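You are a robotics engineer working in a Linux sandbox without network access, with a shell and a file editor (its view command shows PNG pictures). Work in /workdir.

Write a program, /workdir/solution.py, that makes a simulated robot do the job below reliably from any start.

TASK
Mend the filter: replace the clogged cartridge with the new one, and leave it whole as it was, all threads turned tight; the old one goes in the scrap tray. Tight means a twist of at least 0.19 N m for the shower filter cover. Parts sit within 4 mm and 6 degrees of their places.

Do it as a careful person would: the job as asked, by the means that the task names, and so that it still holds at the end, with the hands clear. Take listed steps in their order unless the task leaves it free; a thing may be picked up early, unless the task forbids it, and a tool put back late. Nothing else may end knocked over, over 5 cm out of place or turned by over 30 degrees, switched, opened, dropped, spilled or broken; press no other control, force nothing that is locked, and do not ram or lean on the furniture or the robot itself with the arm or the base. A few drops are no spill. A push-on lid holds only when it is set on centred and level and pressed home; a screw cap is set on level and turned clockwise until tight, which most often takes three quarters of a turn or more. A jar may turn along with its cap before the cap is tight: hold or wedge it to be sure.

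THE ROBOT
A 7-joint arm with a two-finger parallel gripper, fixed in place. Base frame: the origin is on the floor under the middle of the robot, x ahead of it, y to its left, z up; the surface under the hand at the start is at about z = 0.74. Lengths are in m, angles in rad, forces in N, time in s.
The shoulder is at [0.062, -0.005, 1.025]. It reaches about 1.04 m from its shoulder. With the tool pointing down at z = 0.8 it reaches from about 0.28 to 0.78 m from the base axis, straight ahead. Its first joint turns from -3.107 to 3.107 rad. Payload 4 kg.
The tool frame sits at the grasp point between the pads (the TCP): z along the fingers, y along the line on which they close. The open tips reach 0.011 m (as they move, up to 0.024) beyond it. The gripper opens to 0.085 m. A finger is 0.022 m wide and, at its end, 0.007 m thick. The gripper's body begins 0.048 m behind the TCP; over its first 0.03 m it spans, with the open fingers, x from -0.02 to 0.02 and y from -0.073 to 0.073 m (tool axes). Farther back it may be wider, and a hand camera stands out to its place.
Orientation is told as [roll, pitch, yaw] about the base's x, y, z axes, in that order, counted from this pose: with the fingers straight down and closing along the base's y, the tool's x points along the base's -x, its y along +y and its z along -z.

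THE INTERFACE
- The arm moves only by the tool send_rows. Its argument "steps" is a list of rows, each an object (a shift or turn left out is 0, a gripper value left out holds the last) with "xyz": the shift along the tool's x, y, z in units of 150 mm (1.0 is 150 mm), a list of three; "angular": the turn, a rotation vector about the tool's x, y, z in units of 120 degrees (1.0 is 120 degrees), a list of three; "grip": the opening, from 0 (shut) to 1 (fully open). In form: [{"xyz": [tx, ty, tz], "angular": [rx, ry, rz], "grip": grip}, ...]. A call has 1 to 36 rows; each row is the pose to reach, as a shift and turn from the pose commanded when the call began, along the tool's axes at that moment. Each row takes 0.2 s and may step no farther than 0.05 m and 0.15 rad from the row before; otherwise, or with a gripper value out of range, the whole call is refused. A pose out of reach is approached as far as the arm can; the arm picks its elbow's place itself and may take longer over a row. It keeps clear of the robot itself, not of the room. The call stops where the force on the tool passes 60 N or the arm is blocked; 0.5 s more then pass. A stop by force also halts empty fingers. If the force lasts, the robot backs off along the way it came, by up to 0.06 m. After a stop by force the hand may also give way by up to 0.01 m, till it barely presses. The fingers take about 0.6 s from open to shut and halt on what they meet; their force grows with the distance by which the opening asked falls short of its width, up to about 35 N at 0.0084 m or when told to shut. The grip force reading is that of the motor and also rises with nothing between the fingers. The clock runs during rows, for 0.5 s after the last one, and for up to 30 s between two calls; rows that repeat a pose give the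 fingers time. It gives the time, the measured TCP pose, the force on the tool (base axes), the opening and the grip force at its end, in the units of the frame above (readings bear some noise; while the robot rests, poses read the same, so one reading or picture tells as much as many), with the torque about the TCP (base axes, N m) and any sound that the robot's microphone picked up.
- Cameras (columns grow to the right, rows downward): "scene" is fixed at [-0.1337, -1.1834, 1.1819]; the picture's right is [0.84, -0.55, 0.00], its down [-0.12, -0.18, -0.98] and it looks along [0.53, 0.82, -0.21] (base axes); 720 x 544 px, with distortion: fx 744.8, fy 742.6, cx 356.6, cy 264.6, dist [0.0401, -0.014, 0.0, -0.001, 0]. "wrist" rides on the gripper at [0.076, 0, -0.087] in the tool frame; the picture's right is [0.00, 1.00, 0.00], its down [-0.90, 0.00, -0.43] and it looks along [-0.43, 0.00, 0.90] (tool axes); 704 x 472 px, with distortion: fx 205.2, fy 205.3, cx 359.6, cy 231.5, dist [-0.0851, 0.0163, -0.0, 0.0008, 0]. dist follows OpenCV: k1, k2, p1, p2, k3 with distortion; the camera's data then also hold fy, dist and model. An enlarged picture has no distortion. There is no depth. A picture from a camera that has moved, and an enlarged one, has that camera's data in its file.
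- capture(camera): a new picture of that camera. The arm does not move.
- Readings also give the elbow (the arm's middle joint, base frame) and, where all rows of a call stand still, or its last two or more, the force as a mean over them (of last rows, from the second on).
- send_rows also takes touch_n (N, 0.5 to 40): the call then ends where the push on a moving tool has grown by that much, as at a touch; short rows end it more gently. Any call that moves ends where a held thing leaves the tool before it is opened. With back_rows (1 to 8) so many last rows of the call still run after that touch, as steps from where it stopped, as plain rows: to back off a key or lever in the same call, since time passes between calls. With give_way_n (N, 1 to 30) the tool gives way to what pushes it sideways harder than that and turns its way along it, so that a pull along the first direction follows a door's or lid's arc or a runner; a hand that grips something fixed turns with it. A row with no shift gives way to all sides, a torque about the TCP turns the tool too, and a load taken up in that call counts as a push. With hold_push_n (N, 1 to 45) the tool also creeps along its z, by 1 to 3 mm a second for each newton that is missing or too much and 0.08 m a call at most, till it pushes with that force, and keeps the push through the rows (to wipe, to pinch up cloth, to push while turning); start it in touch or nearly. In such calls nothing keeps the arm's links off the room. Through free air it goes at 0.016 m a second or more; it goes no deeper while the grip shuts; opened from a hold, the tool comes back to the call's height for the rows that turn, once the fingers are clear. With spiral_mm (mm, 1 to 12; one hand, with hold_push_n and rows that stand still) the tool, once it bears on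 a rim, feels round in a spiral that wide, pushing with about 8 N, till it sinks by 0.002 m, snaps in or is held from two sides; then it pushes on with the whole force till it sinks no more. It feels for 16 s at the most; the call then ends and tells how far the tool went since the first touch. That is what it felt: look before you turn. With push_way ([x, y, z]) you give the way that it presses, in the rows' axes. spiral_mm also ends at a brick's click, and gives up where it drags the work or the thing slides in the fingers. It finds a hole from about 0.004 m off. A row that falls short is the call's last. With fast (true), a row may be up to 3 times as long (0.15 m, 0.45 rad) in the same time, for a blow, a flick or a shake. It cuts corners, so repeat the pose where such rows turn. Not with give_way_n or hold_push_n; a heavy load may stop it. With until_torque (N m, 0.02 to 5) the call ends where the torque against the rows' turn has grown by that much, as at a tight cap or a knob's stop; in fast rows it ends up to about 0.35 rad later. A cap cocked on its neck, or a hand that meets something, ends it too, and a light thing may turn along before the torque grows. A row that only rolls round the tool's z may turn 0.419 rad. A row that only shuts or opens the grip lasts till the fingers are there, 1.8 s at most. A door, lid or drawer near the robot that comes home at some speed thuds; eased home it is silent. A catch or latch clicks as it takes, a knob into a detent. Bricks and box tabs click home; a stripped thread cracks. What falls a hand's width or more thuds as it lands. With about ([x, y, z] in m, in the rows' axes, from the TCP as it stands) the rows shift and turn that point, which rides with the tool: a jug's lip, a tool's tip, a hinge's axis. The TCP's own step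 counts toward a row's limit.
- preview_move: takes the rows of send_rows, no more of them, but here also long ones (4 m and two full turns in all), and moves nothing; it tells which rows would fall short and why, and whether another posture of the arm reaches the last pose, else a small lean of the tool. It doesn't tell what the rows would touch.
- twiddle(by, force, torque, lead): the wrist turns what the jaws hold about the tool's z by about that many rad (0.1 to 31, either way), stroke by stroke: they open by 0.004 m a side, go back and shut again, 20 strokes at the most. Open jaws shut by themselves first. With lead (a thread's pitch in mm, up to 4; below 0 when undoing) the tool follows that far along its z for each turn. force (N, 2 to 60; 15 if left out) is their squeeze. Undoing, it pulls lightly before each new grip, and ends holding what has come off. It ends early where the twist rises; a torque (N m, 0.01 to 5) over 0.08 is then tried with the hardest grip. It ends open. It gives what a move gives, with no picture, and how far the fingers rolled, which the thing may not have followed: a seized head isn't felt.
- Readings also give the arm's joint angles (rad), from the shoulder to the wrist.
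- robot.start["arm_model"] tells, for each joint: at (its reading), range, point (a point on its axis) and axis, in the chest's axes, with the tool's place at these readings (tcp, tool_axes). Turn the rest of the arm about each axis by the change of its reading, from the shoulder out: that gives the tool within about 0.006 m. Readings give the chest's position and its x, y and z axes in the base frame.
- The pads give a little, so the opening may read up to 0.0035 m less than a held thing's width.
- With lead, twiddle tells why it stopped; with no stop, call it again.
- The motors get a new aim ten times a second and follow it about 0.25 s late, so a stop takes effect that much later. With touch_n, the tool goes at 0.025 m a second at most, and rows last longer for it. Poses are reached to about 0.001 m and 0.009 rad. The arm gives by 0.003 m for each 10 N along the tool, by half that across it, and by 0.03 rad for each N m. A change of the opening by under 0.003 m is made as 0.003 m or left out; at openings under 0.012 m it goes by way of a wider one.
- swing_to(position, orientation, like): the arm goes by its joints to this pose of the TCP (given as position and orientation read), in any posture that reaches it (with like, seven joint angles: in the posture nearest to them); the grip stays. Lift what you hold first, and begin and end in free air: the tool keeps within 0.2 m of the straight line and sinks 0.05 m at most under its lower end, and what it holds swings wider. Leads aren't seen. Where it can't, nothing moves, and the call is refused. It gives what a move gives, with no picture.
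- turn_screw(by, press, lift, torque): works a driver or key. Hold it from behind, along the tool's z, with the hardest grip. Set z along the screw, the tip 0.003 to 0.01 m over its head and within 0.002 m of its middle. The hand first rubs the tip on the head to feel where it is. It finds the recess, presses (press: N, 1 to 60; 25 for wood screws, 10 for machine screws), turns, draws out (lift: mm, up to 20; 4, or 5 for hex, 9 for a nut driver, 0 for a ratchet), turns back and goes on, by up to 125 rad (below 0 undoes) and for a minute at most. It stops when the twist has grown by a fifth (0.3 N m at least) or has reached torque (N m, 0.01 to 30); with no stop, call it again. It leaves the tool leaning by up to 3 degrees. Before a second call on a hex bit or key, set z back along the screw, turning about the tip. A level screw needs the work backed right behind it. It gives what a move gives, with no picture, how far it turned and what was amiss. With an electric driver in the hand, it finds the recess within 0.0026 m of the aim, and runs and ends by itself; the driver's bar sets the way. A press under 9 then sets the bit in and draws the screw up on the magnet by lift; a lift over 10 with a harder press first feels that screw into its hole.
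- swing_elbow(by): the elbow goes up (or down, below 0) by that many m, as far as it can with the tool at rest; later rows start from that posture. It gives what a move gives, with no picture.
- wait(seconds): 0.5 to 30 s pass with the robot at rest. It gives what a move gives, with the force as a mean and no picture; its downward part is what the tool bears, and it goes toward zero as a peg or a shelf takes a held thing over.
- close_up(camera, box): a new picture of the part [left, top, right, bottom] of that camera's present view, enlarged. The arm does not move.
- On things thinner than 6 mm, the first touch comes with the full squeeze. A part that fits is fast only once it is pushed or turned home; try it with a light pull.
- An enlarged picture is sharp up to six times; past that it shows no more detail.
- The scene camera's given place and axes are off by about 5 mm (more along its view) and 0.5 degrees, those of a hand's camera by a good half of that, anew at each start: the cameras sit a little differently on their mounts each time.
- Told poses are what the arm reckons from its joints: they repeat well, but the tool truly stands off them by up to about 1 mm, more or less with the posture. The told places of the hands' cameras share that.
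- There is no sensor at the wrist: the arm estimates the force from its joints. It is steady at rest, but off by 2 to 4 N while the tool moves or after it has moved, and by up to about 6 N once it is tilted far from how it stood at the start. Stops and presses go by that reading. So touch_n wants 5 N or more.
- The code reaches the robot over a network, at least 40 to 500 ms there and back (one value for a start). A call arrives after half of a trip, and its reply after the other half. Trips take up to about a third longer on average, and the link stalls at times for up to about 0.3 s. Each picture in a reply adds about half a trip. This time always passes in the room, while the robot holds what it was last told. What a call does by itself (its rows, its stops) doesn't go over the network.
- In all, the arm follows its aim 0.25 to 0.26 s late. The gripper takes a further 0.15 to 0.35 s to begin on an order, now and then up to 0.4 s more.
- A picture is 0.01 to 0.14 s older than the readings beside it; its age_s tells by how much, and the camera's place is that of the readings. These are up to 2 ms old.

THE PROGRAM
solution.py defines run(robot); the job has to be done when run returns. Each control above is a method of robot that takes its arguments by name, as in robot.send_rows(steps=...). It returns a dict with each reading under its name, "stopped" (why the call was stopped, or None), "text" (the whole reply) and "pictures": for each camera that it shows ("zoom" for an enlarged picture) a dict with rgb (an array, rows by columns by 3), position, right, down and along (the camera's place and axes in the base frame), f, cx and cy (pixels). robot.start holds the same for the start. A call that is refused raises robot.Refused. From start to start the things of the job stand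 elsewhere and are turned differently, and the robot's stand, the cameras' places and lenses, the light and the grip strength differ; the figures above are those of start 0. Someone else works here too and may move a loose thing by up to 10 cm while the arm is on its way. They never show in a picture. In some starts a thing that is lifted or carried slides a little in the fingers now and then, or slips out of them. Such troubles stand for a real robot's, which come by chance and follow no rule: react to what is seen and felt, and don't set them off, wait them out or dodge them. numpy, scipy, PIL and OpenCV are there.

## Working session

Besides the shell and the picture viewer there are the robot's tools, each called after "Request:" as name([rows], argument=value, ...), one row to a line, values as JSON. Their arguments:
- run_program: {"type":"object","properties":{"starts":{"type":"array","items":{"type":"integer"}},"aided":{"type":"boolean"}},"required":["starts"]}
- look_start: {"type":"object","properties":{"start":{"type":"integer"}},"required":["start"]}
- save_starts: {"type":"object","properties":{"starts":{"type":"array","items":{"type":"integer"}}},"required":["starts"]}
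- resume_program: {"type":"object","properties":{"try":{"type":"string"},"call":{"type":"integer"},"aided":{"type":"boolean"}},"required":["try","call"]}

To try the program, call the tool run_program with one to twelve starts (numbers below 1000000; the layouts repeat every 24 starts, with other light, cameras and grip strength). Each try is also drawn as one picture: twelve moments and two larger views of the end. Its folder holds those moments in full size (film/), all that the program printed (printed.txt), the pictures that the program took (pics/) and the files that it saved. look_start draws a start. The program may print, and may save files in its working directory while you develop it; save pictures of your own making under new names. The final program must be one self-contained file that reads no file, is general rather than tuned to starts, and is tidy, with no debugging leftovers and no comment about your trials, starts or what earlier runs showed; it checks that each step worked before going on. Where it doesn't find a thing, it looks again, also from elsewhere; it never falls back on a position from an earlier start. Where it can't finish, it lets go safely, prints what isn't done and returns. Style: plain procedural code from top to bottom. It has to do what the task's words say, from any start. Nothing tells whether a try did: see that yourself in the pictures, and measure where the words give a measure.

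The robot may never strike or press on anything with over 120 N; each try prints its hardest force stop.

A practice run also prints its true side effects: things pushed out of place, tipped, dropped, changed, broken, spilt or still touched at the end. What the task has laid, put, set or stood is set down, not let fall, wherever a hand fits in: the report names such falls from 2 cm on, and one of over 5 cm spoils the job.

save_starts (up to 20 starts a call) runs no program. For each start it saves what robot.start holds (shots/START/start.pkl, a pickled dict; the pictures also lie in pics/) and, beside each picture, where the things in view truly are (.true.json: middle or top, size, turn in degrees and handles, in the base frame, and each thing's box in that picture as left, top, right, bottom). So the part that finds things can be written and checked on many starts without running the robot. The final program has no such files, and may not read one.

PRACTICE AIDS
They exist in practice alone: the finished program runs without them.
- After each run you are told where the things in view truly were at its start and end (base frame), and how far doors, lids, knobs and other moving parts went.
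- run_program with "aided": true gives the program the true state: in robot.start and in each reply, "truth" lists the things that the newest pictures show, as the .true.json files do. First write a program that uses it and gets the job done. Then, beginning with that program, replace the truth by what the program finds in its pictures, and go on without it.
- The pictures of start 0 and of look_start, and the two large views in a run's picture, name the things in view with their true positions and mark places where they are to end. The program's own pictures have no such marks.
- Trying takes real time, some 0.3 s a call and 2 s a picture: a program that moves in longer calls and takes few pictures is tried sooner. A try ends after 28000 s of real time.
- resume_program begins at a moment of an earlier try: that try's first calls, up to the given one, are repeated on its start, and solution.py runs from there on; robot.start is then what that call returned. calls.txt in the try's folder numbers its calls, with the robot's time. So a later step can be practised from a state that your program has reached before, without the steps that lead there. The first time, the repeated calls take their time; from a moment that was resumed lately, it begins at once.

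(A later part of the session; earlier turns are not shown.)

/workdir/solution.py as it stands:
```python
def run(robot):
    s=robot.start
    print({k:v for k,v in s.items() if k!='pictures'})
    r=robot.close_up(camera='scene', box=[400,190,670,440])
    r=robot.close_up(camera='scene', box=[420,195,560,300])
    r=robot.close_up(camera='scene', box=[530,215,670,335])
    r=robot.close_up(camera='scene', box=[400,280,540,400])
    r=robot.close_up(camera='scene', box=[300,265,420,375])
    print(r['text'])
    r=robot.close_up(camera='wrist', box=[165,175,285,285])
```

View /workdir/pics/w1.png

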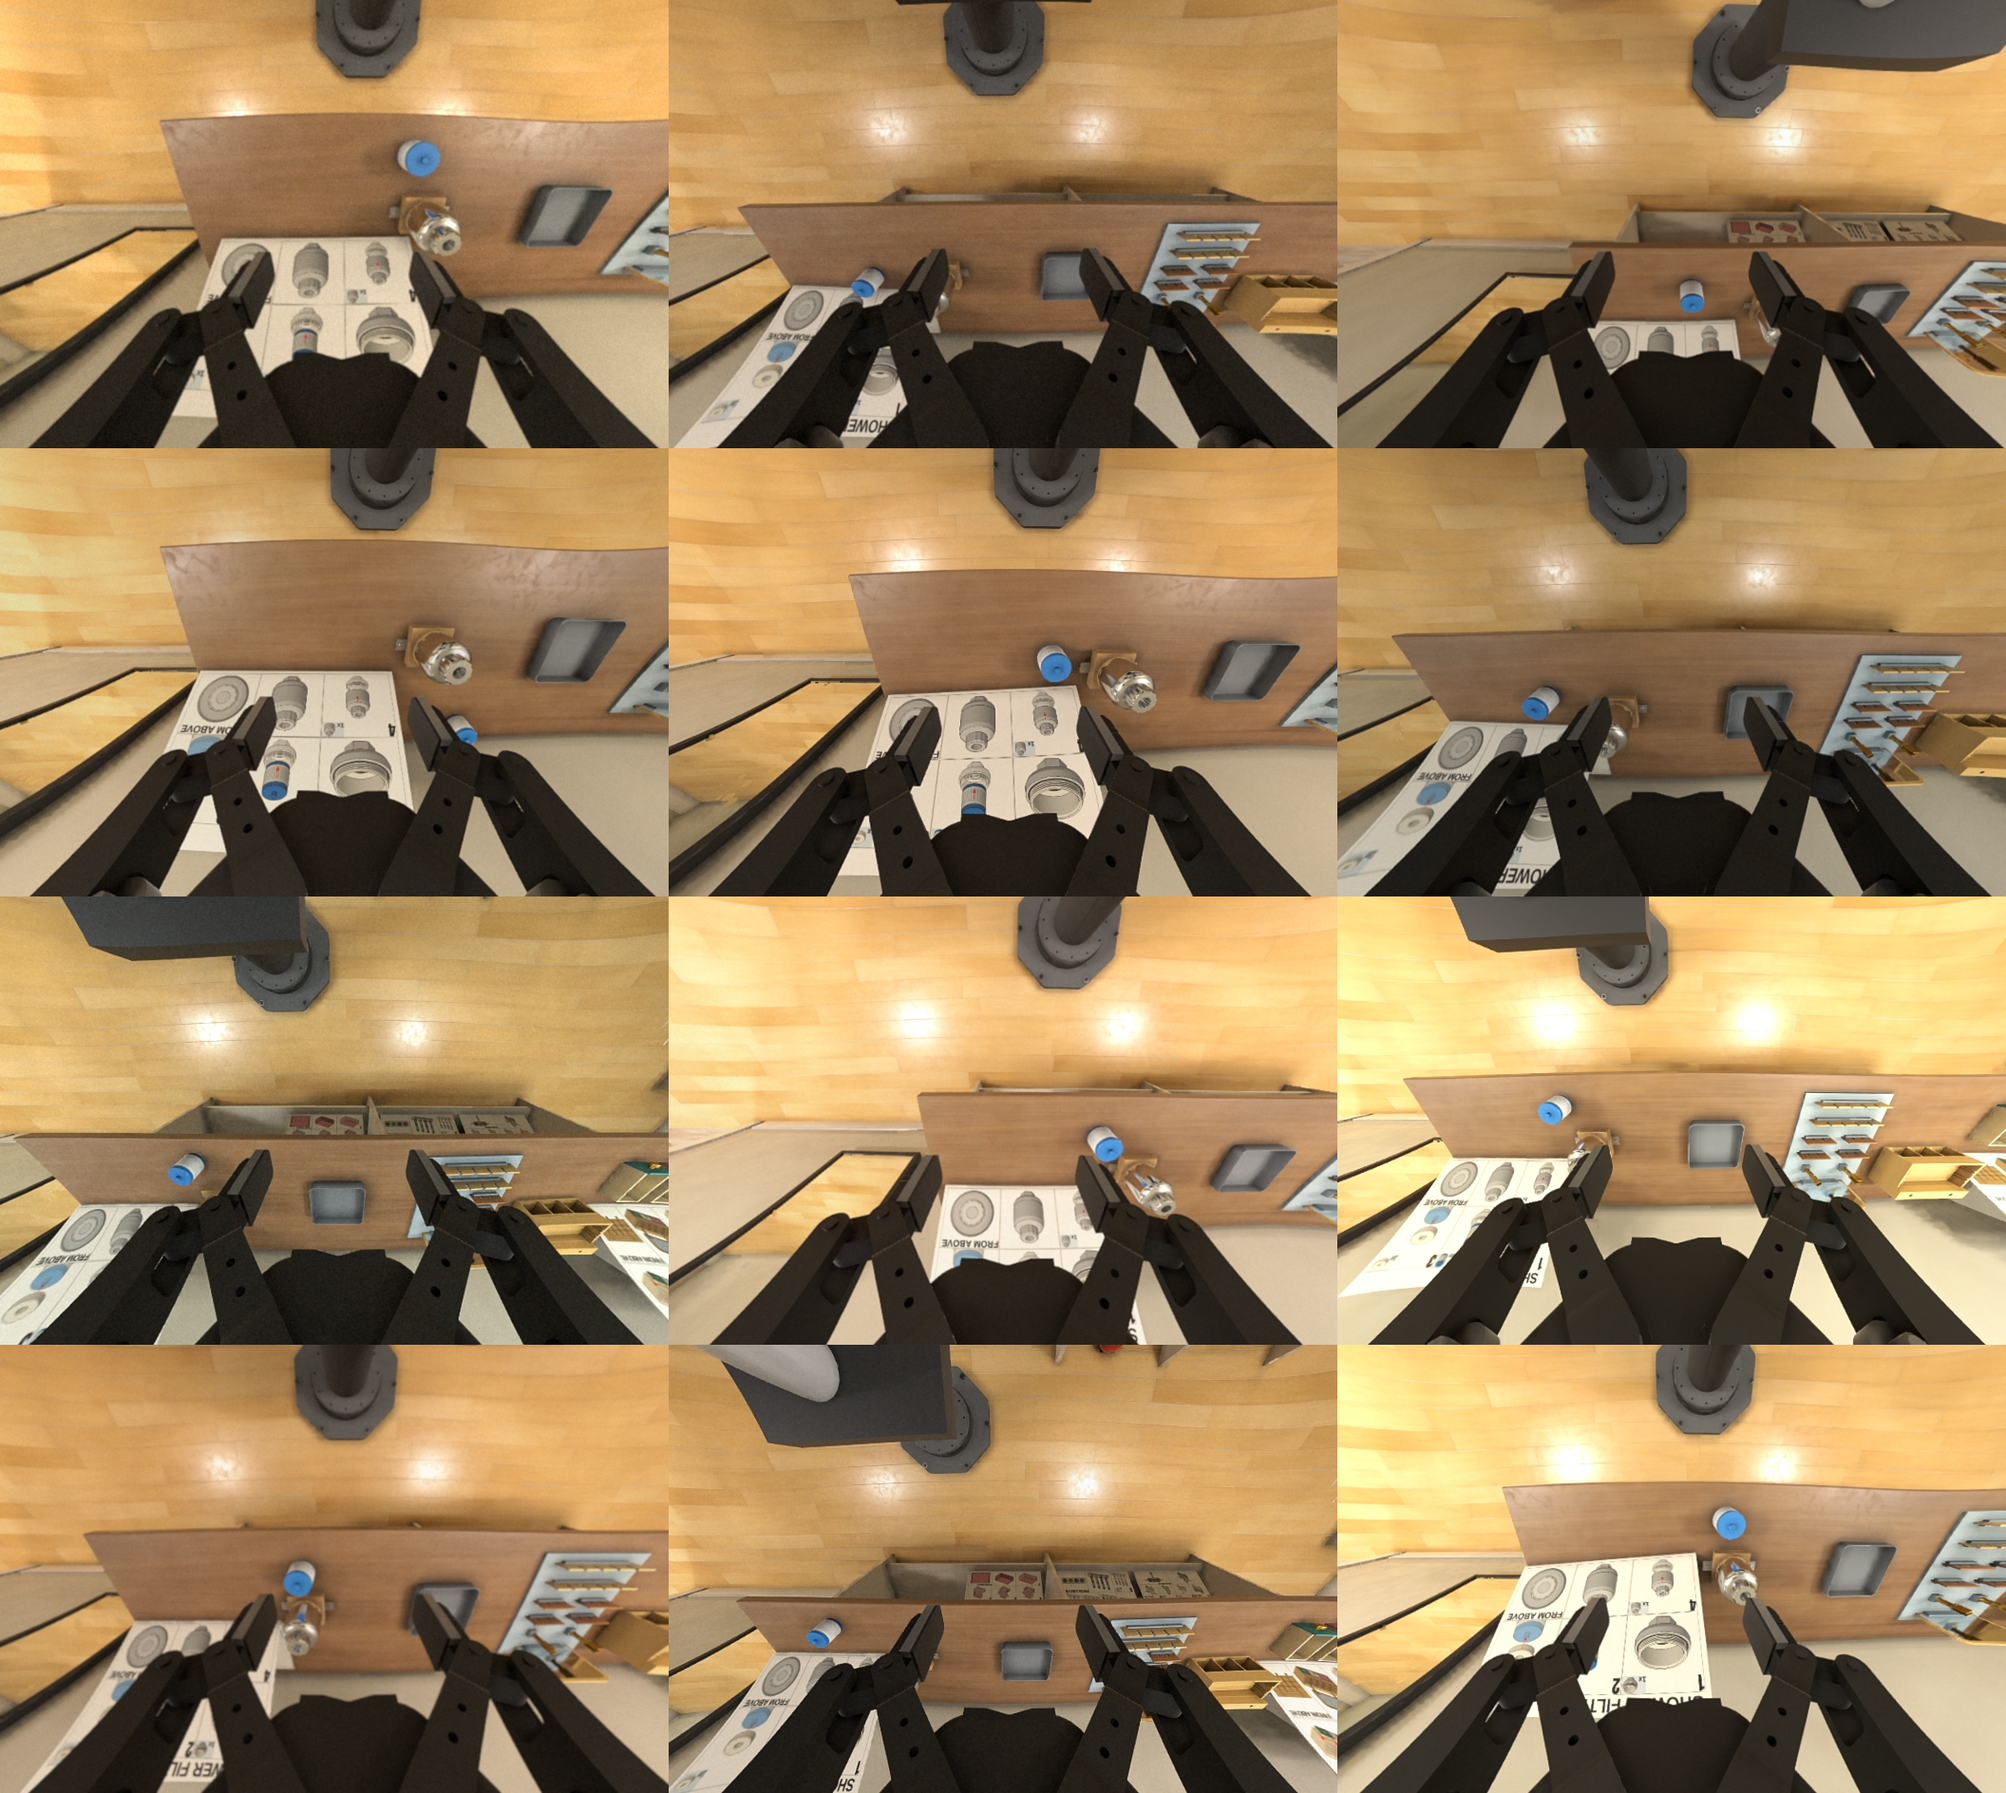

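View /workdir/pics/s1.png

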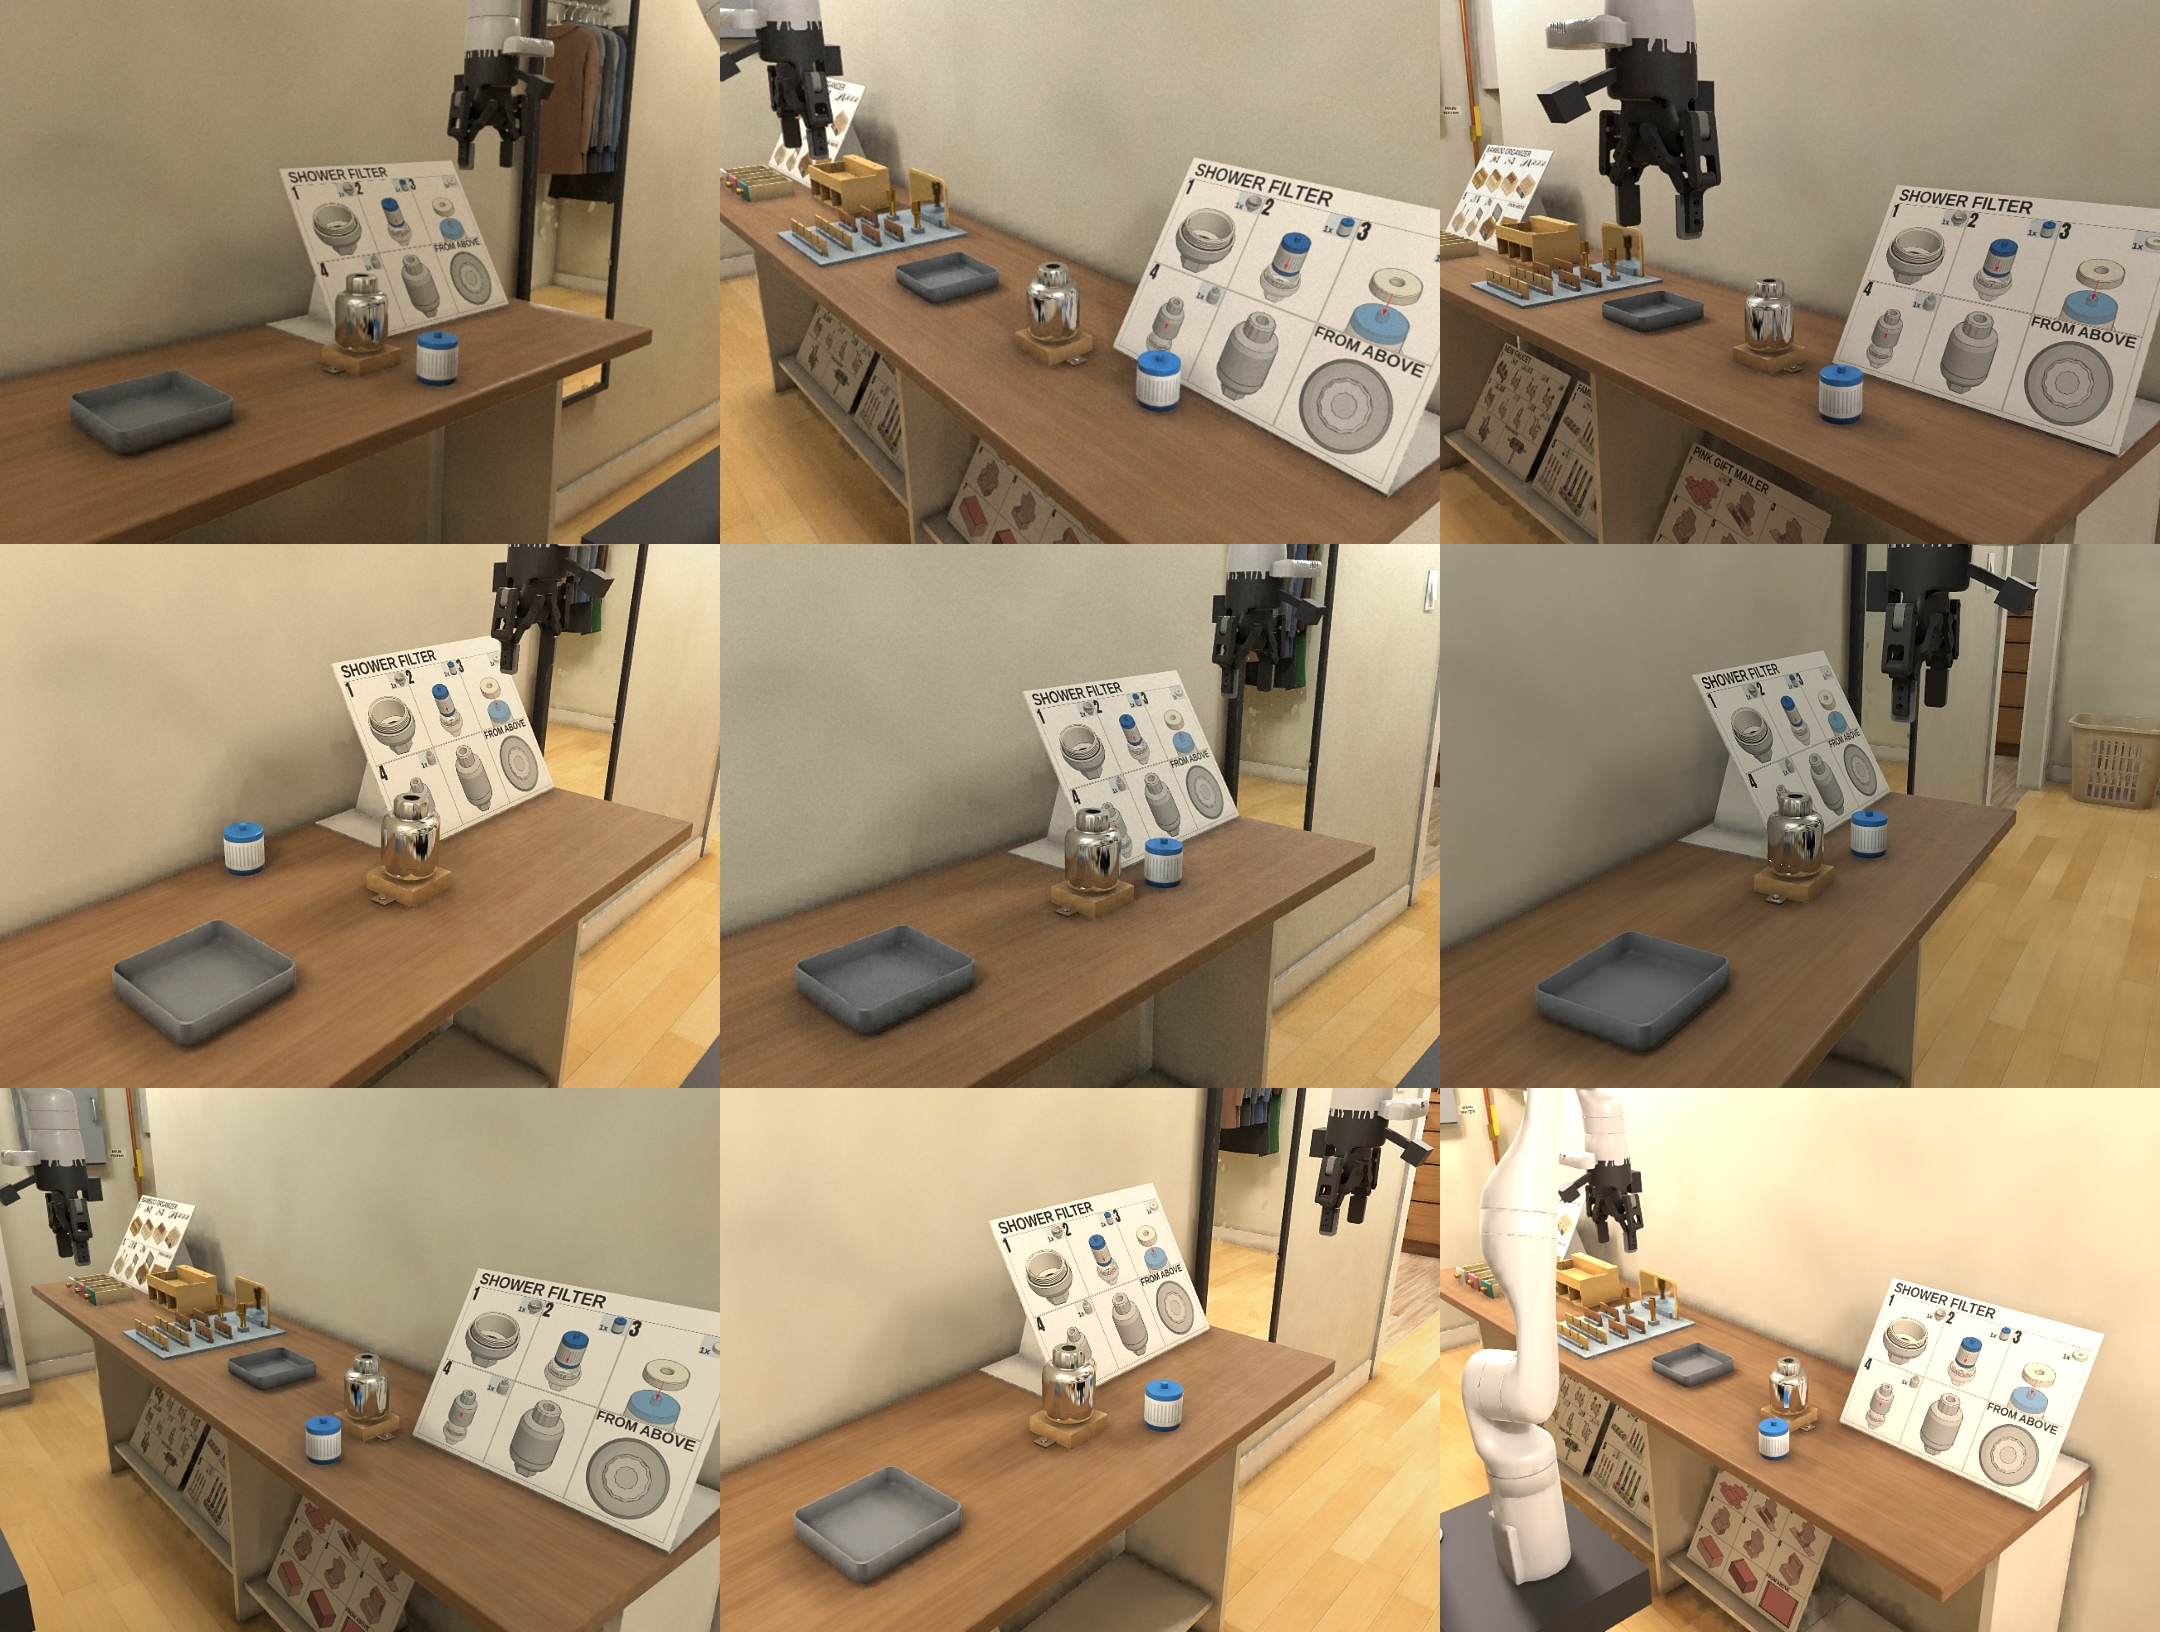

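```bash
mkdir -p /workdir/dev; cd /workdir; cat > dev/lib0.py <<'E'
import numpy as np, math, pickle
from scipy.spatial.transform import Rotation as Rot
R0=np.diag([-1.,1.,-1.])
S={}
def rot(o): return Rot.from_euler('xyz',o).as_matrix()@R0
def note(r,tag=''):
    S['r']=r
    extra=[l for l in r['text'].split('\n') if not l.startswith(('time_s','position','orientation','wrist_force','ft_torque','width','finger_force','joint angles','elbow','chest'))]
    print(tag,'t',r['time_s'],'p',r['position'],'o',r['orientation'],'F',r['wrist_force'],'T',r['ft_torque'],'w',r['width'],'ff',r['finger_force'],'q7',r['joint angles'][6],'stop',r['stopped'],extra, 'pics',list(r.get('pictures',{}).keys()))
    return r
def sync():
    r=S['r']; S['p']=np.array(r['position']); S['R']=rot(r['orientation'])
    y=r['orientation'][2]
    if 'yaw' in S: y+=2*np.pi*round((S['yaw']-y)/(2*np.pi))
    S['yaw']=y
def init(robot):
    S['robot']=robot; note(robot.start,'start'); sync()
    if S['r']['joint angles'][6]<0 and abs(S['yaw'])<0.3: S['yaw']-=2*np.pi
    elif S['yaw']>0.5: S['yaw']-=2*np.pi
def go(p=None,yaw=None,grip=None,step=0.045,astep=0.14,hold=0,tag='go',**kw):
    p0,R_0,y0=S['p'],S['R'],S['yaw']
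    p=p0 if p is None else np.array(p,float); yaw=y0 if yaw is None else yaw
    if abs(yaw-y0)>3.0:
        go((p0+p)/2,(yaw+y0)/2,grip,step,astep,tag=tag)
        return go(p,yaw,grip,step,astep,hold,tag,**kw)
    Rt=rot([0,0,yaw]); rv=Rot.from_matrix(R_0.T@Rt).as_rotvec(); d=R_0.T@(p-p0)
    n=max(1,math.ceil(np.linalg.norm(d)/step),math.ceil(np.linalg.norm(rv)/astep))
    n=min(n,36-hold)
    rows=[]
    for i in list(range(1,n+1))+[n]*hold:
        row={'xyz':list(d*i/n/0.15),'angular':list(rv*i/n/(2*np.pi/3))}
        if grip is not None: row['grip']=grip
        rows.append(row)
    r=note(S['robot'].send_rows(steps=rows,**kw),tag)
    S['yaw']=yaw
    if r['stopped']: sync()
    else: S['p']=p; S['R']=Rt
    return r
def grip(w,tag='grip'):
    return note(S['robot'].send_rows(steps=[{'grip':min(1,w/0.085)}]),tag)
def truth(name,r=None):
    for t in (r or S['r']).get('truth',[]):
        if t['name']==name and 'centre' in t: return t
def cap(c='wrist'):
    r=S['robot'].capture(camera=c); return r
def proj(pic,P):
    d=np.array(P)-pic['position']; z=d@pic['along']; x=d@pic['right']/z; y=d@pic['down']/z
    k=pic.get('dist',[0]*5); r2=x*x+y*y; g=1+k[0]*r2+k[1]*r2*r2
    return np.array([pic['cx']+pic['f']*x*g, pic['cy']+pic.get('fy',pic['f'])*y*g]),z
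def zoom(c,P,half,pic=None):
    pic=pic or cap(c)['pictures'][c]
    uv,z=proj(pic,P); h=half*pic['f']/z
    H,W=pic['rgb'].shape[:2]
    b=[uv[0]-h*W/H,uv[1]-h,uv[0]+h*W/H,uv[1]+h]
    r=S['robot'].close_up(camera=c,box=[int(max(0,b[0])),int(max(0,b[1])),int(min(W,b[2])),int(min(H,b[3]))])
    return r
E
cat > dev/e1.py <<'E'
def run(robot):
    init(robot)
    c=np.array(truth('shower filter cover')['centre']); 
    go([0.5,0.1,1.08],-np.pi/2)
    go([c[0],c[1],1.0])
    zoom('wrist',[c[0],c[1],0.85],0.07)
    go([c[0],c[1],0.92])
    zoom('wrist',[c[0],c[1],0.85],0.06)
    go([c[0],c[1],0.86],step=0.02)
    grip(0)
    cap('wrist')
    zoom('scene',[c[0],c[1],0.83],0.1)
    r=note(robot.twiddle(by=-3,force=40,lead=-3),'tw')
    r=zoom('scene',[c[0],c[1],0.83],0.1); print(r.get('truth'))
    r=note(robot.twiddle(by=-20,force=40,lead=-3),'tw')
    r=zoom('scene',[c[0],c[1],0.83],0.1); print(r.get('truth'))
E
cat dev/lib0.py dev/e1.py > solution.py
```

```text
(no output)
```

Request:
run_program(starts=[0], aided=true)

```text
start 0: the program ran to its end; ended at 124 s after 18 calls; force stops 0; side effects: none; picture: runs/003_start0/film.png
truly, at the start (base frame, m): new cartridge middle [0.517, -0.099, 0.773], turned 66.0 degrees; shower filter cover middle [0.615, -0.05, 0.827], turned -90.0 degrees; scrap tray top [0.62, 0.27, 0.744], turned -90.0 degrees; scrap tray middle [0.62, 0.27, 0.755], turned -90.0 degrees
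truly, at the end (base frame, m): new cartridge middle [0.517, -0.099, 0.773], turned 66.0 degrees; shower filter cover middle [0.615, -0.05, 0.833], turned 123.0 degrees; scrap tray top [0.62, 0.27, 0.744], turned -90.0 degrees; shower filter housing middle [0.615, -0.05, 0.772], turned -87.0 degrees; leaflet middle [0.738, -0.337, 0.873], turned -92.0 degrees; scrap tray middle [0.62, 0.27, 0.755], turned -90.0 degrees
, 0.0, -0.8] T [-0.08, -0.16, -0.11] w 0.0851 ff 0.0 q7 1.682 stop None ["joints allow a turn about the tool's z of: [5.411, -1.92]"] pics []
go t 10.5 p [0.6164, -0.0496, 0.8602] o [0.0, 0.0, -1.567] F [0.3, -1.0, 0.3] T [0.05, -0.07, -0.01] w 0.0851 ff 0.0 q7 1.681 stop None ["joints allow a turn about the tool's z of: [5.411, -2.094]"] pics []
grip t 12.8 p [0.6161, -0.0498, 0.8694] o [0.002, 0.0, -1.567] F [-3.5, -0.4, 13.8] T [0.04, 0.15, 0.0] w 0.0439 ff 34.0 q7 1.682 stop None ['mean force: [-2.5, -0.6, 9.71]', "joints allow a turn about the tool's z of: [5.411, -2.094]"] pics []
tw t 45.5 p [0.6148, -0.0503, 0.8702] o [0.005, 0.004, -0.672] F [0.0, -1.4, -0.5] T [0.14, -0.08, 0.15] w 0.0648 ff 0.0 q7 2.311 stop None ['mean force: [-0.17, -1.49, -0.57]', 'fingers rolled: -3.002', 'strokes: 4'] pics []
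[{'name': 'new cartridge', 'centre': [0.517, -0.099, 0.773], 'size': [0.054, 0.054, 0.067], 'yaw': 66.0, 'tilt': 0, 'foot_top_z': [0.74, 0.807]}, {'name': 'shower filter cover', 'centre': [0.615, -0.05, 0.828], 'size': [0.076, 0.074, 0.083], 'yaw': 82.0, 'tilt': 0, 'foot_top_z': [0.787, 0.87]}, {'name': 'shower filter housing', 'centre': [0.615, -0.05, 0.772], 'size': [0.075, 0.073, 0.052], 'yaw': -86.0, 'tilt': 0, 'foot_top_z': [0.746, 0.798]}, {'name': 'leaflet', 'centre': [0.738, -0.337, 0.873], 'size': [0.42, 0.193, 0.265], 'yaw': -92.0, 'tilt': 0, 'foot_top_z': [0.74, 1.005]}, {'name': 'scrap tray', 'centre': [0.62, 0.27, 0.755], 'size': [0.14, 0.14, 0.03], 'yaw': -90.0, 'tilt': 0, 'foot_top_z': [0.74, 0.77]}]
tw t 123.7 p [0.6151, -0.0514, 0.8765] o [0.004, 0.002, 0.033] F [-0.7, -0.5, -0.2] T [0.06, -0.18, 0.23] w 0.0648 ff 0.0 q7 2.871 stop None ['mean force: [-0.75, -0.48, -0.14]', 'fingers rolled: -13.265', 'strokes: 5'] pics []
[{'name': 'new cartridge', 'centre': [0.517, -0.099, 0.773], 'size': [0.054, 0.054, 0.067], 'yaw': 66.0, 'tilt': 0, 'foot_top_z': [0.74, 0.807]}, {'name': 'shower filter cover', 'centre': [0.615, -0.05, 0.833], 'size': [0.076, 0.074, 0.083], 'yaw': 123.0, 'tilt': 0, 'foot_top_z': [0.791, 0.874]}, {'name': 'shower filter housing', 'centre': [0.615, -0.05, 0.772], 'size': [0.075, 0.073, 0.052], 'yaw': -87.0, 'tilt': 0, 'foot_top_z': [0.746, 0.798]}, {'name': 'leaflet', 'centre': [0.738, -0.337, 0.873], 'size': [0.42, 0.193, 0.265], 'yaw': -92.0, 'tilt': 0, 'foot_top_z': [0.74, 1.005]}, {'name': 'scrap tray', 'centre': [0.62, 0.27, 0.755], 'size': [0.14, 0.14, 0.03], 'yaw': -90.0, 'tilt': 0, 'foot_top_z': [0.74, 0.77]}]
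```

```bash
cd /workdir; head -8 runs/003_start0/printed.txt | cut -c1-300; cat runs/003_start0/calls.txt; ls runs/003_start0/pics/*.png; cat > dev/mont.py <<'E'
import sys
from PIL import Image, ImageDraw
out=sys.argv[1]; cols=int(sys.argv[2]); sc=float(sys.argv[3]); fs=sys.argv[4:]
ims=[Image.open(f).convert('RGB') for f in fs]
w=int(max(i.width for i in ims)*sc); h=int(max(i.height for i in ims)*sc)
M=Image.new('RGB',(w*cols,h*((len(ims)+cols-1)//cols)))
for k,(i,f) in enumerate(zip(ims,fs)):
    i=i.resize((int(i.width*sc),int(i.height*sc)),Image.LANCZOS)
    ImageDraw.Draw(i).text((3,3),'/'.join(f.split('/')[-3:]),fill=(0,255,0))
    M.paste(i,(w*(k%cols),h*(k//cols)))
M.save(out)
E
python3 dev/mont.py pics/m.png 3 0.8 runs/003_start0/pics/*zoom.png
```

```text
start t 0.0 p [0.4668, 0.2522, 1.1056] o [0.0, 0.0, -0.002] F [0.0, 0.1, 0.1] T [0.0, 0.0, 0.0] w 0.0851 ff 0.0 q7 2.471 stop None [] pics ['scene', 'wrist']
go t 3.1 p [0.5004, 0.1002, 1.0798] o [0.0, 0.002, -1.571] F [0.6, -1.2, 0.1] T [0.19, 0.15, 0.0] w 0.0851 ff 0.0 q7 1.342 stop None ["joints allow a turn about the tool's z of: [5.236, -1.92]"] pics []
go t 5.6 p [0.6159, -0.0491, 1.001] o [0.002, 0.0, -1.567] F [-0.2, -0.1, 0.5] T [-0.02, -0.24, 0.08] w 0.0851 ff 0.0 q7 1.684 stop None ["joints allow a turn about the tool's z of: [5.236, -1.571]"] pics []
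go t 8.2 p [0.6161, -0.0495, 0.9204] o [0.0, 0.0, -1.567] F [-0.5, 0.0, -0.8] T [-0.08, -0.16, -0.11] w 0.0851 ff 0.0 q7 1.682 stop None ["joints allow a turn about the tool's z of: [5.411, -1.92]"] pics []
go t 10.5 p [0.6164, -0.0496, 0.8602] o [0.0, 0.0, -1.567] F [0.3, -1.0, 0.3] T [0.05, -0.07, -0.01] w 0.0851 ff 0.0 q7 1.681 stop None ["joints allow a turn about the tool's z of: [5.411, -2.094]"] pics []
grip t 12.8 p [0.6161, -0.0498, 0.8694] o [0.002, 0.0, -1.567] F [-3.5, -0.4, 13.8] T [0.04, 0.15, 0.0] w 0.0439 ff 34.0 q7 1.682 stop None ['mean force: [-2.5, -0.6, 9.71]', "joints allow a turn about the tool's z of: [5.411, -2.094]"] pics []
tw t 45.5 p [0.6148, -0.0503, 0.8702] o [0.005, 0.004, -0.672] F [0.0, -1.4, -0.5] T [0.14, -0.08, 0.15] w 0.0648 ff 0.0 q7 2.311 stop None ['mean force: [-0.17, -1.49, -0.57]', 'fingers rolled: -3.002', 'strokes: 4'] pics []
[{'name': 'new cartridge', 'centre': [0.517, -0.099, 0.773], 'size': [0.054, 0.054, 0.067], 'yaw': 66.0, 'tilt': 0, 'foot_top_z': [0.74, 0.807]}, {'name': 'shower filter cover', 'centre': [0.615, -0.05, 0.828], 'size': [0.076, 0.074, 0.083], 'yaw': 82.0, 'tilt': 0, 'foot_top_z': [0.787, 0.87]}, {'na
1 3.1 s send_rows
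2 5.6 s send_rows
3 5.8 s capture
4 6.2 s close_up
5 8.2 s send_rows
6 8.4 s capture
7 8.8 s close_up
8 10.5 s send_rows
9 12.8 s send_rows
10 13.0 s capture
11 13.4 s capture
12 13.8 s close_up
13 45.5 s twiddle
14 45.8 s capture
15 46.2 s close_up
16 123.7 s twiddle
17 123.9 s capture
18 124.3 s close_up
runs/003_start0/pics/000_scene.png
runs/003_start0/pics/000_wrist.png
runs/003_start0/pics/004_wrist.png
runs/003_start0/pics/005_zoom.png
runs/003_start0/pics/007_wrist.png
runs/003_start0/pics/008_zoom.png
runs/003_start0/pics/012_wrist.png
runs/003_start0/pics/013_scene.png
runs/003_start0/pics/014_zoom.png
runs/003_start0/pics/017_scene.png
runs/003_start0/pics/018_zoom.png
runs/003_start0/pics/021_scene.png
runs/003_start0/pics/022_zoom.png
```

View /workdir/pics/m.png

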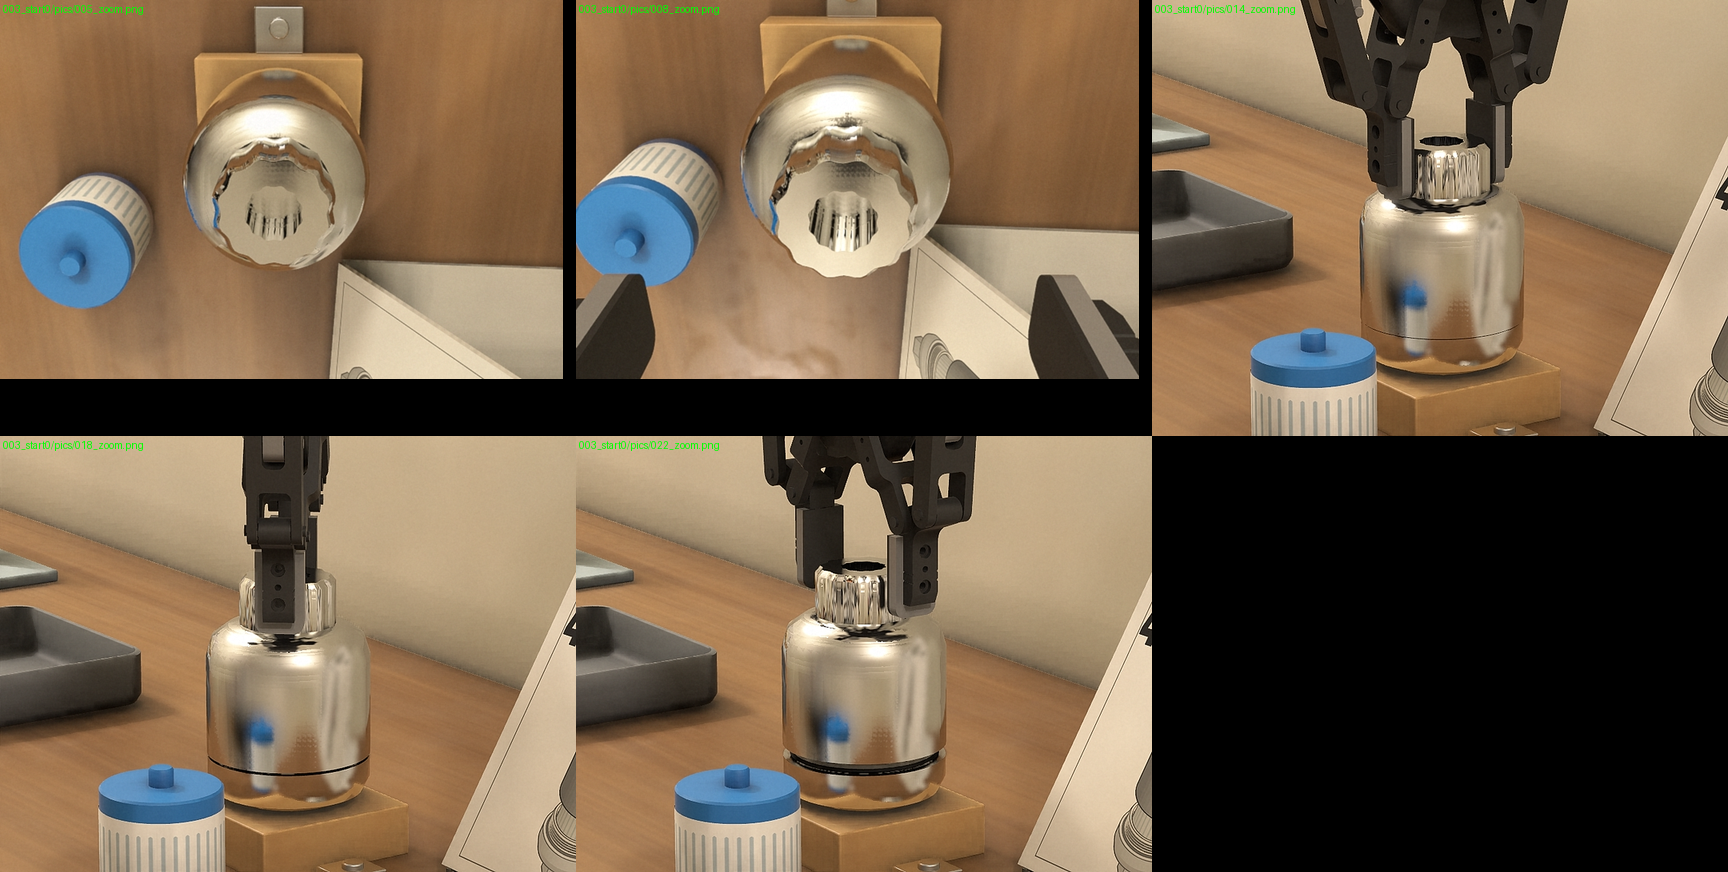

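```bash
cd /workdir; cat > dev/e2.py <<'E'
def short(r):
    return [(t['name'],t['centre'],t['yaw'],t['tilt']) for t in r.get('truth',[]) if 'centre' in t and 'tray' not in t['name'] and 'leaf' not in t['name']]
def run(robot):
    init(robot)
    c=np.array(truth('shower filter cover')['centre']); 
    go([c[0],c[1],1.0],-np.pi/2,grip=1)
    go([c[0],c[1],0.876],np.radians(-150),step=0.02)
    z=0.874
    grip(0.055)
    for k in range(16):
        grip(0)
        go([c[0],c[1],z+0.00067],np.radians(-30),astep=0.14)
        z+=0.00067
        r=cap('scene'); print(k,short(r))
        grip(0.055)
        go(None,np.radians(-150))
    zoom('scene',[c[0],c[1],0.83],0.1)
E
cat dev/lib0.py dev/e2.py > solution.py
```

```text
(no output)
```

Request:
run_program(starts=[0], aided=true)

```text
start 0: the program ran to its end; ended at 188 s after 85 calls; force stops 0; side effects: none; picture: runs/004_start0/film.png
truly, at the start (base frame, m): new cartridge middle [0.517, -0.099, 0.773], turned 66.0 degrees; shower filter cover middle [0.615, -0.05, 0.827], turned -90.0 degrees; scrap tray top [0.62, 0.27, 0.744], turned -90.0 degrees; scrap tray middle [0.62, 0.27, 0.755], turned -90.0 degrees
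truly, at the end (base frame, m): new cartridge middle [0.517, -0.099, 0.773], turned 66.0 degrees; shower filter cover middle [0.615, -0.05, 0.833], turned 31.0 degrees; scrap tray top [0.62, 0.27, 0.744], turned -90.0 degrees; shower filter housing middle [0.615, -0.05, 0.772], turned -87.0 degrees; leaflet middle [0.738, -0.337, 0.873], turned -92.0 degrees; scrap tray middle [0.62, 0.27, 0.755], turned -90.0 degrees
.38, 0.23, -0.98]', "joints allow a turn about the tool's z of: [6.283, -1.047]"] pics []
go t 164.3 p [0.6156, -0.0499, 0.8839] o [-0.004, 0.003, -2.62] F [0.7, 0.8, -0.1] T [0.07, 0.03, -0.08] w 0.0547 ff 0.1 q7 0.761 stop None ["joints allow a turn about the tool's z of: [4.363, -3.142]"] pics []
grip t 166.2 p [0.6156, -0.05, 0.8837] o [-0.004, 0.002, -2.618] F [0.5, 0.5, -0.5] T [0.08, 0.04, -0.02] w 0.0439 ff 34.1 q7 0.763 stop None ['mean force: [0.53, 0.57, -0.45]', "joints allow a turn about the tool's z of: [4.363, -3.142]"] pics []
go t 169.9 p [0.6151, -0.0501, 0.8837] o [-0.002, 0.0, -0.524] F [-1.5, -1.6, 0.1] T [-0.09, 0.06, -0.02] w 0.0439 ff 33.8 q7 2.557 stop None ["joints allow a turn about the tool's z of: [6.283, -1.047]"] pics []
14 [('new cartridge', [0.517, -0.099, 0.773], 66.0, 0), ('shower filter cover', [0.615, -0.05, 0.834], -89.0, 0), ('shower filter housing', [0.615, -0.05, 0.772], -87.0, 0)]
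grip t 171.8 p [0.6157, -0.0491, 0.8849] o [-0.002, 0.0, -0.525] F [0.7, 0.2, -0.7] T [0.13, -0.09, -0.05] w 0.0547 ff 0.0 q7 2.553 stop None ['mean force: [-0.13, -0.54, -0.49]', "joints allow a turn about the tool's z of: [6.283, -1.047]"] pics []
go t 175.6 p [0.6154, -0.0496, 0.8845] o [-0.003, 0.003, -2.622] F [-0.2, 0.2, -0.1] T [0.06, -0.02, 0.06] w 0.0547 ff 0.1 q7 0.764 stop None ["joints allow a turn about the tool's z of: [4.363, -3.142]"] pics []
grip t 177.6 p [0.6153, -0.0494, 0.8846] o [-0.002, -0.003, -2.62] F [0.8, 1.0, 0.5] T [-0.02, -0.01, 0.18] w 0.0439 ff 34.8 q7 0.761 stop None ['mean force: [0.27, 0.5, 0.12]', "joints allow a turn about the tool's z of: [4.363, -3.142]"] pics []
go t 181.3 p [0.6153, -0.0501, 0.885] o [-0.003, 0.002, -0.522] F [-0.1, -2.5, -0.2] T [-0.36, -0.03, 0.0] w 0.0439 ff 35.3 q7 2.567 stop None ["joints allow a turn about the tool's z of: [6.283, -1.047]"] pics []
15 [('new cartridge', [0.517, -0.099, 0.773], 66.0, 0), ('shower filter cover', [0.615, -0.05, 0.834], 31.0, 0), ('shower filter housing', [0.615, -0.05, 0.772], -87.0, 0)]
grip t 183.1 p [0.6157, -0.0495, 0.8856] o [0.005, 0.002, -0.522] F [-0.7, -0.5, -0.5] T [0.04, -0.11, -0.02] w 0.0547 ff 0.0 q7 2.571 stop None ['mean force: [-0.54, -1.26, -0.84]', "joints allow a turn about the tool's z of: [6.283, -1.047]"] pics []
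go t 186.8 p [0.615, -0.0497, 0.8848] o [-0.005, 0.004, -2.616] F [0.8, 0.1, -0.5] T [-0.01, -0.09, -0.18] w 0.0547 ff 0.0 q7 0.764 stop None ["joints allow a turn about the tool's z of: [4.363, -3.142]"] pics []
```

```bash
cd /workdir; grep -v '^grip' runs/004_start0/printed.txt | sed 's/\["joints.*//; s/(.new cartridge[^)]*), //' | grep -v ' -2.6[0-9]*\] F'| cut -c1-200; tail -5 runs/004_start0/calls.txt
```

```text
start t 0.0 p [0.4668, 0.2522, 1.1056] o [0.0, 0.0, -0.002] F [0.0, 0.1, 0.1] T [0.0, 0.0, 0.0] w 0.0851 ff 0.0 q7 2.471 stop None [] pics ['scene', 'wrist']
go t 3.9 p [0.6153, -0.0495, 1.0] o [0.001, 0.0, -1.571] F [-0.1, -0.9, 0.7] T [0.2, 0.05, -0.13] w 0.0851 ff 0.0 q7 1.677 stop None 
go t 14.0 p [0.6149, -0.0504, 0.8769] o [-0.005, 0.004, -0.518] F [-3.4, -0.8, 4.4] T [-0.27, 0.14, -0.15] w 0.0439 ff 35.1 q7 2.567 stop None 
0 [('shower filter cover', [0.615, -0.05, 0.828], 30.0, 0), ('shower filter housing', [0.615, -0.05, 0.772], -86.0, 0)]
go t 25.7 p [0.6151, -0.05, 0.8754] o [-0.007, 0.002, -0.522] F [-1.7, -1.9, -0.9] T [-0.28, 0.1, 0.14] w 0.0439 ff 34.9 q7 2.553 stop None 
1 [('shower filter cover', [0.615, -0.05, 0.829], 150.0, 0), ('shower filter housing', [0.615, -0.05, 0.772], -86.0, 0)]
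go t 36.7 p [0.6151, -0.0503, 0.8764] o [-0.005, 0.003, -0.52] F [-2.8, -0.9, 0.7] T [-0.14, 0.13, 0.18] w 0.0439 ff 35.3 q7 2.564 stop None 
2 [('shower filter cover', [0.615, -0.05, 0.83], -89.0, 0), ('shower filter housing', [0.615, -0.05, 0.772], -86.0, 0)]
go t 47.7 p [0.615, -0.0503, 0.877] o [-0.007, 0.004, -0.518] F [-2.3, -0.8, 0.7] T [-0.32, 0.15, -0.1] w 0.0439 ff 35.3 q7 2.555 stop None 
3 [('shower filter cover', [0.615, -0.05, 0.83], 31.0, 0), ('shower filter housing', [0.615, -0.05, 0.772], -86.0, 0)]
go t 59.1 p [0.6148, -0.0504, 0.8777] o [-0.004, 0.002, -0.524] F [-2.7, 0.1, 0.2] T [-0.31, -0.11, 0.06] w 0.0439 ff 34.8 q7 2.559 stop None 
4 [('shower filter cover', [0.616, -0.05, 0.831], 150.0, 0), ('shower filter housing', [0.615, -0.05, 0.772], -87.0, 0)]
go t 70.5 p [0.615, -0.0504, 0.878] o [-0.007, 0.004, -0.522] F [-1.7, -0.6, 0.8] T [-0.49, 0.25, 0.04] w 0.0439 ff 34.8 q7 2.566 stop None 
5 [('shower filter cover', [0.615, -0.05, 0.832], -90.0, 0), ('shower filter housing', [0.615, -0.05, 0.772], -86.0, 0)]
go t 81.5 p [0.6151, -0.0503, 0.8794] o [-0.01, 0.002, -0.52] F [-0.9, -0.9, 0.5] T [-0.17, 0.24, 0.11] w 0.0439 ff 34.6 q7 2.562 stop None 
6 [('shower filter cover', [0.615, -0.05, 0.832], 31.0, 0), ('shower filter housing', [0.615, -0.05, 0.772], -86.0, 0)]
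go t 92.6 p [0.6148, -0.05, 0.8797] o [-0.003, 0.0, -0.522] F [-2.8, -1.1, 0.6] T [-0.34, 0.07, 0.18] w 0.0439 ff 35.0 q7 2.569 stop None 
7 [('shower filter cover', [0.615, -0.05, 0.833], 151.0, 0), ('shower filter housing', [0.615, -0.05, 0.772], -86.0, 0)]
go t 103.8 p [0.6152, -0.0501, 0.8809] o [-0.005, 0.004, -0.524] F [-1.4, -1.4, 0.8] T [-0.15, 0.04, 0.19] w 0.0439 ff 34.7 q7 2.557 stop None 
8 [('shower filter cover', [0.616, -0.05, 0.834], -89.0, 0), ('shower filter housing', [0.615, -0.05, 0.772], -86.0, 0)]
go t 114.9 p [0.6151, -0.0499, 0.8807] o [-0.002, 0.005, -0.523] F [-0.9, -1.5, 0.4] T [-0.09, 0.03, -0.06] w 0.0439 ff 35.0 q7 2.569 stop None 
9 [('shower filter cover', [0.616, -0.05, 0.834], 30.0, 0), ('shower filter housing', [0.615, -0.05, 0.772], -86.0, 0)]
go t 125.7 p [0.6153, -0.0499, 0.8813] o [-0.007, 0.003, -0.524] F [-0.9, -1.6, -0.3] T [-0.08, 0.03, 0.12] w 0.0439 ff 34.5 q7 2.557 stop None 
10 [('shower filter cover', [0.615, -0.05, 0.834], 150.0, 0), ('shower filter housing', [0.615, -0.05, 0.772], -87.0, 0)]
go t 136.7 p [0.6153, -0.0504, 0.8819] o [-0.002, 0.005, -0.525] F [-0.7, -1.4, -0.2] T [-0.21, 0.08, 0.04] w 0.0439 ff 34.8 q7 2.571 stop None 
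11 [('shower filter cover', [0.615, -0.05, 0.834], -90.0, 0), ('shower filter housing', [0.615, -0.05, 0.772], -87.0, 0)]
go t 147.7 p [0.615, -0.0501, 0.8832] o [-0.003, 0.0, -0.522] F [-0.8, 0.6, -0.6] T [-0.27, 0.29, -0.04] w 0.0439 ff 34.4 q7 2.562 stop None 
12 [('shower filter cover', [0.615, -0.05, 0.834], 30.0, 0), ('shower filter housing', [0.615, -0.05, 0.772], -87.0, 0)]
go t 158.9 p [0.615, -0.0503, 0.8835] o [0.002, 0.002, -0.525] F [-0.8, 0.0, 0.3] T [-0.01, 0.04, -0.05] w 0.0439 ff 34.6 q7 2.567 stop None 
13 [('shower filter cover', [0.615, -0.05, 0.834], 151.0, 0), ('shower filter housing', [0.615, -0.05, 0.772], -87.0, 0)]
go t 169.9 p [0.6151, -0.0501, 0.8837] o [-0.002, 0.0, -0.524] F [-1.5, -1.6, 0.1] T [-0.09, 0.06, -0.02] w 0.0439 ff 33.8 q7 2.557 stop None 
14 [('shower filter cover', [0.615, -0.05, 0.834], -89.0, 0), ('shower filter housing', [0.615, -0.05, 0.772], -87.0, 0)]
go t 181.3 p [0.6153, -0.0501, 0.885] o [-0.003, 0.002, -0.522] F [-0.1, -2.5, -0.2] T [-0.36, -0.03, 0.0] w 0.0439 ff 35.3 q7 2.567 stop None 
15 [('shower filter cover', [0.615, -0.05, 0.834], 31.0, 0), ('shower filter housing', [0.615, -0.05, 0.772], -87.0, 0)]
81 181.6 s capture
82 183.1 s send_rows
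83 186.8 s send_rows
84 187.0 s capture
85 187.4 s close_up
```

```bash
cd /workdir; cat >> dev/lib0.py <<'E'
def short(r):
    return [(t['name'],t['centre'],t['size'],t['foot_top_z'],t['yaw'],t['tilt']) for t in r.get('truth',[]) if 'centre' in t and 'tray' not in t['name'] and 'leaf' not in t['name']]
E
cat > dev/e3.py <<'E'
def run(robot):
    init(robot)
    c=np.array([0.615,-0.05])
    go([c[0],c[1],0.880],-np.pi/2)
    grip(0)
    go([c[0],c[1],0.89],step=0.003)
    go([c[0],c[1],0.96],step=0.01)
    r=zoom('scene',[c[0],c[1],0.85],0.1); print(short(r))
    r=zoom('wrist',[c[0],c[1],0.9],0.08); print(short(r))
    go([0.56,0.1,0.96],step=0.02)
    go([0.56,0.1,0.84],step=0.02)
    go([0.56,0.1,0.82],step=0.002,touch_n=6)
    r=cap('scene'); print(short(r))
    grip(0.06)
    go([0.56,0.1,0.95],step=0.03)
    go([c[0],c[1]-0.02,0.92],grip=1)
    r=zoom('wrist',[c[0],c[1],0.81],0.06); print(short(r))
    r=zoom('scene',[c[0],c[1],0.80],0.06); print(short(r))
E
cat dev/lib0.py dev/e3.py > solution.py
```

```text
(no output)
```

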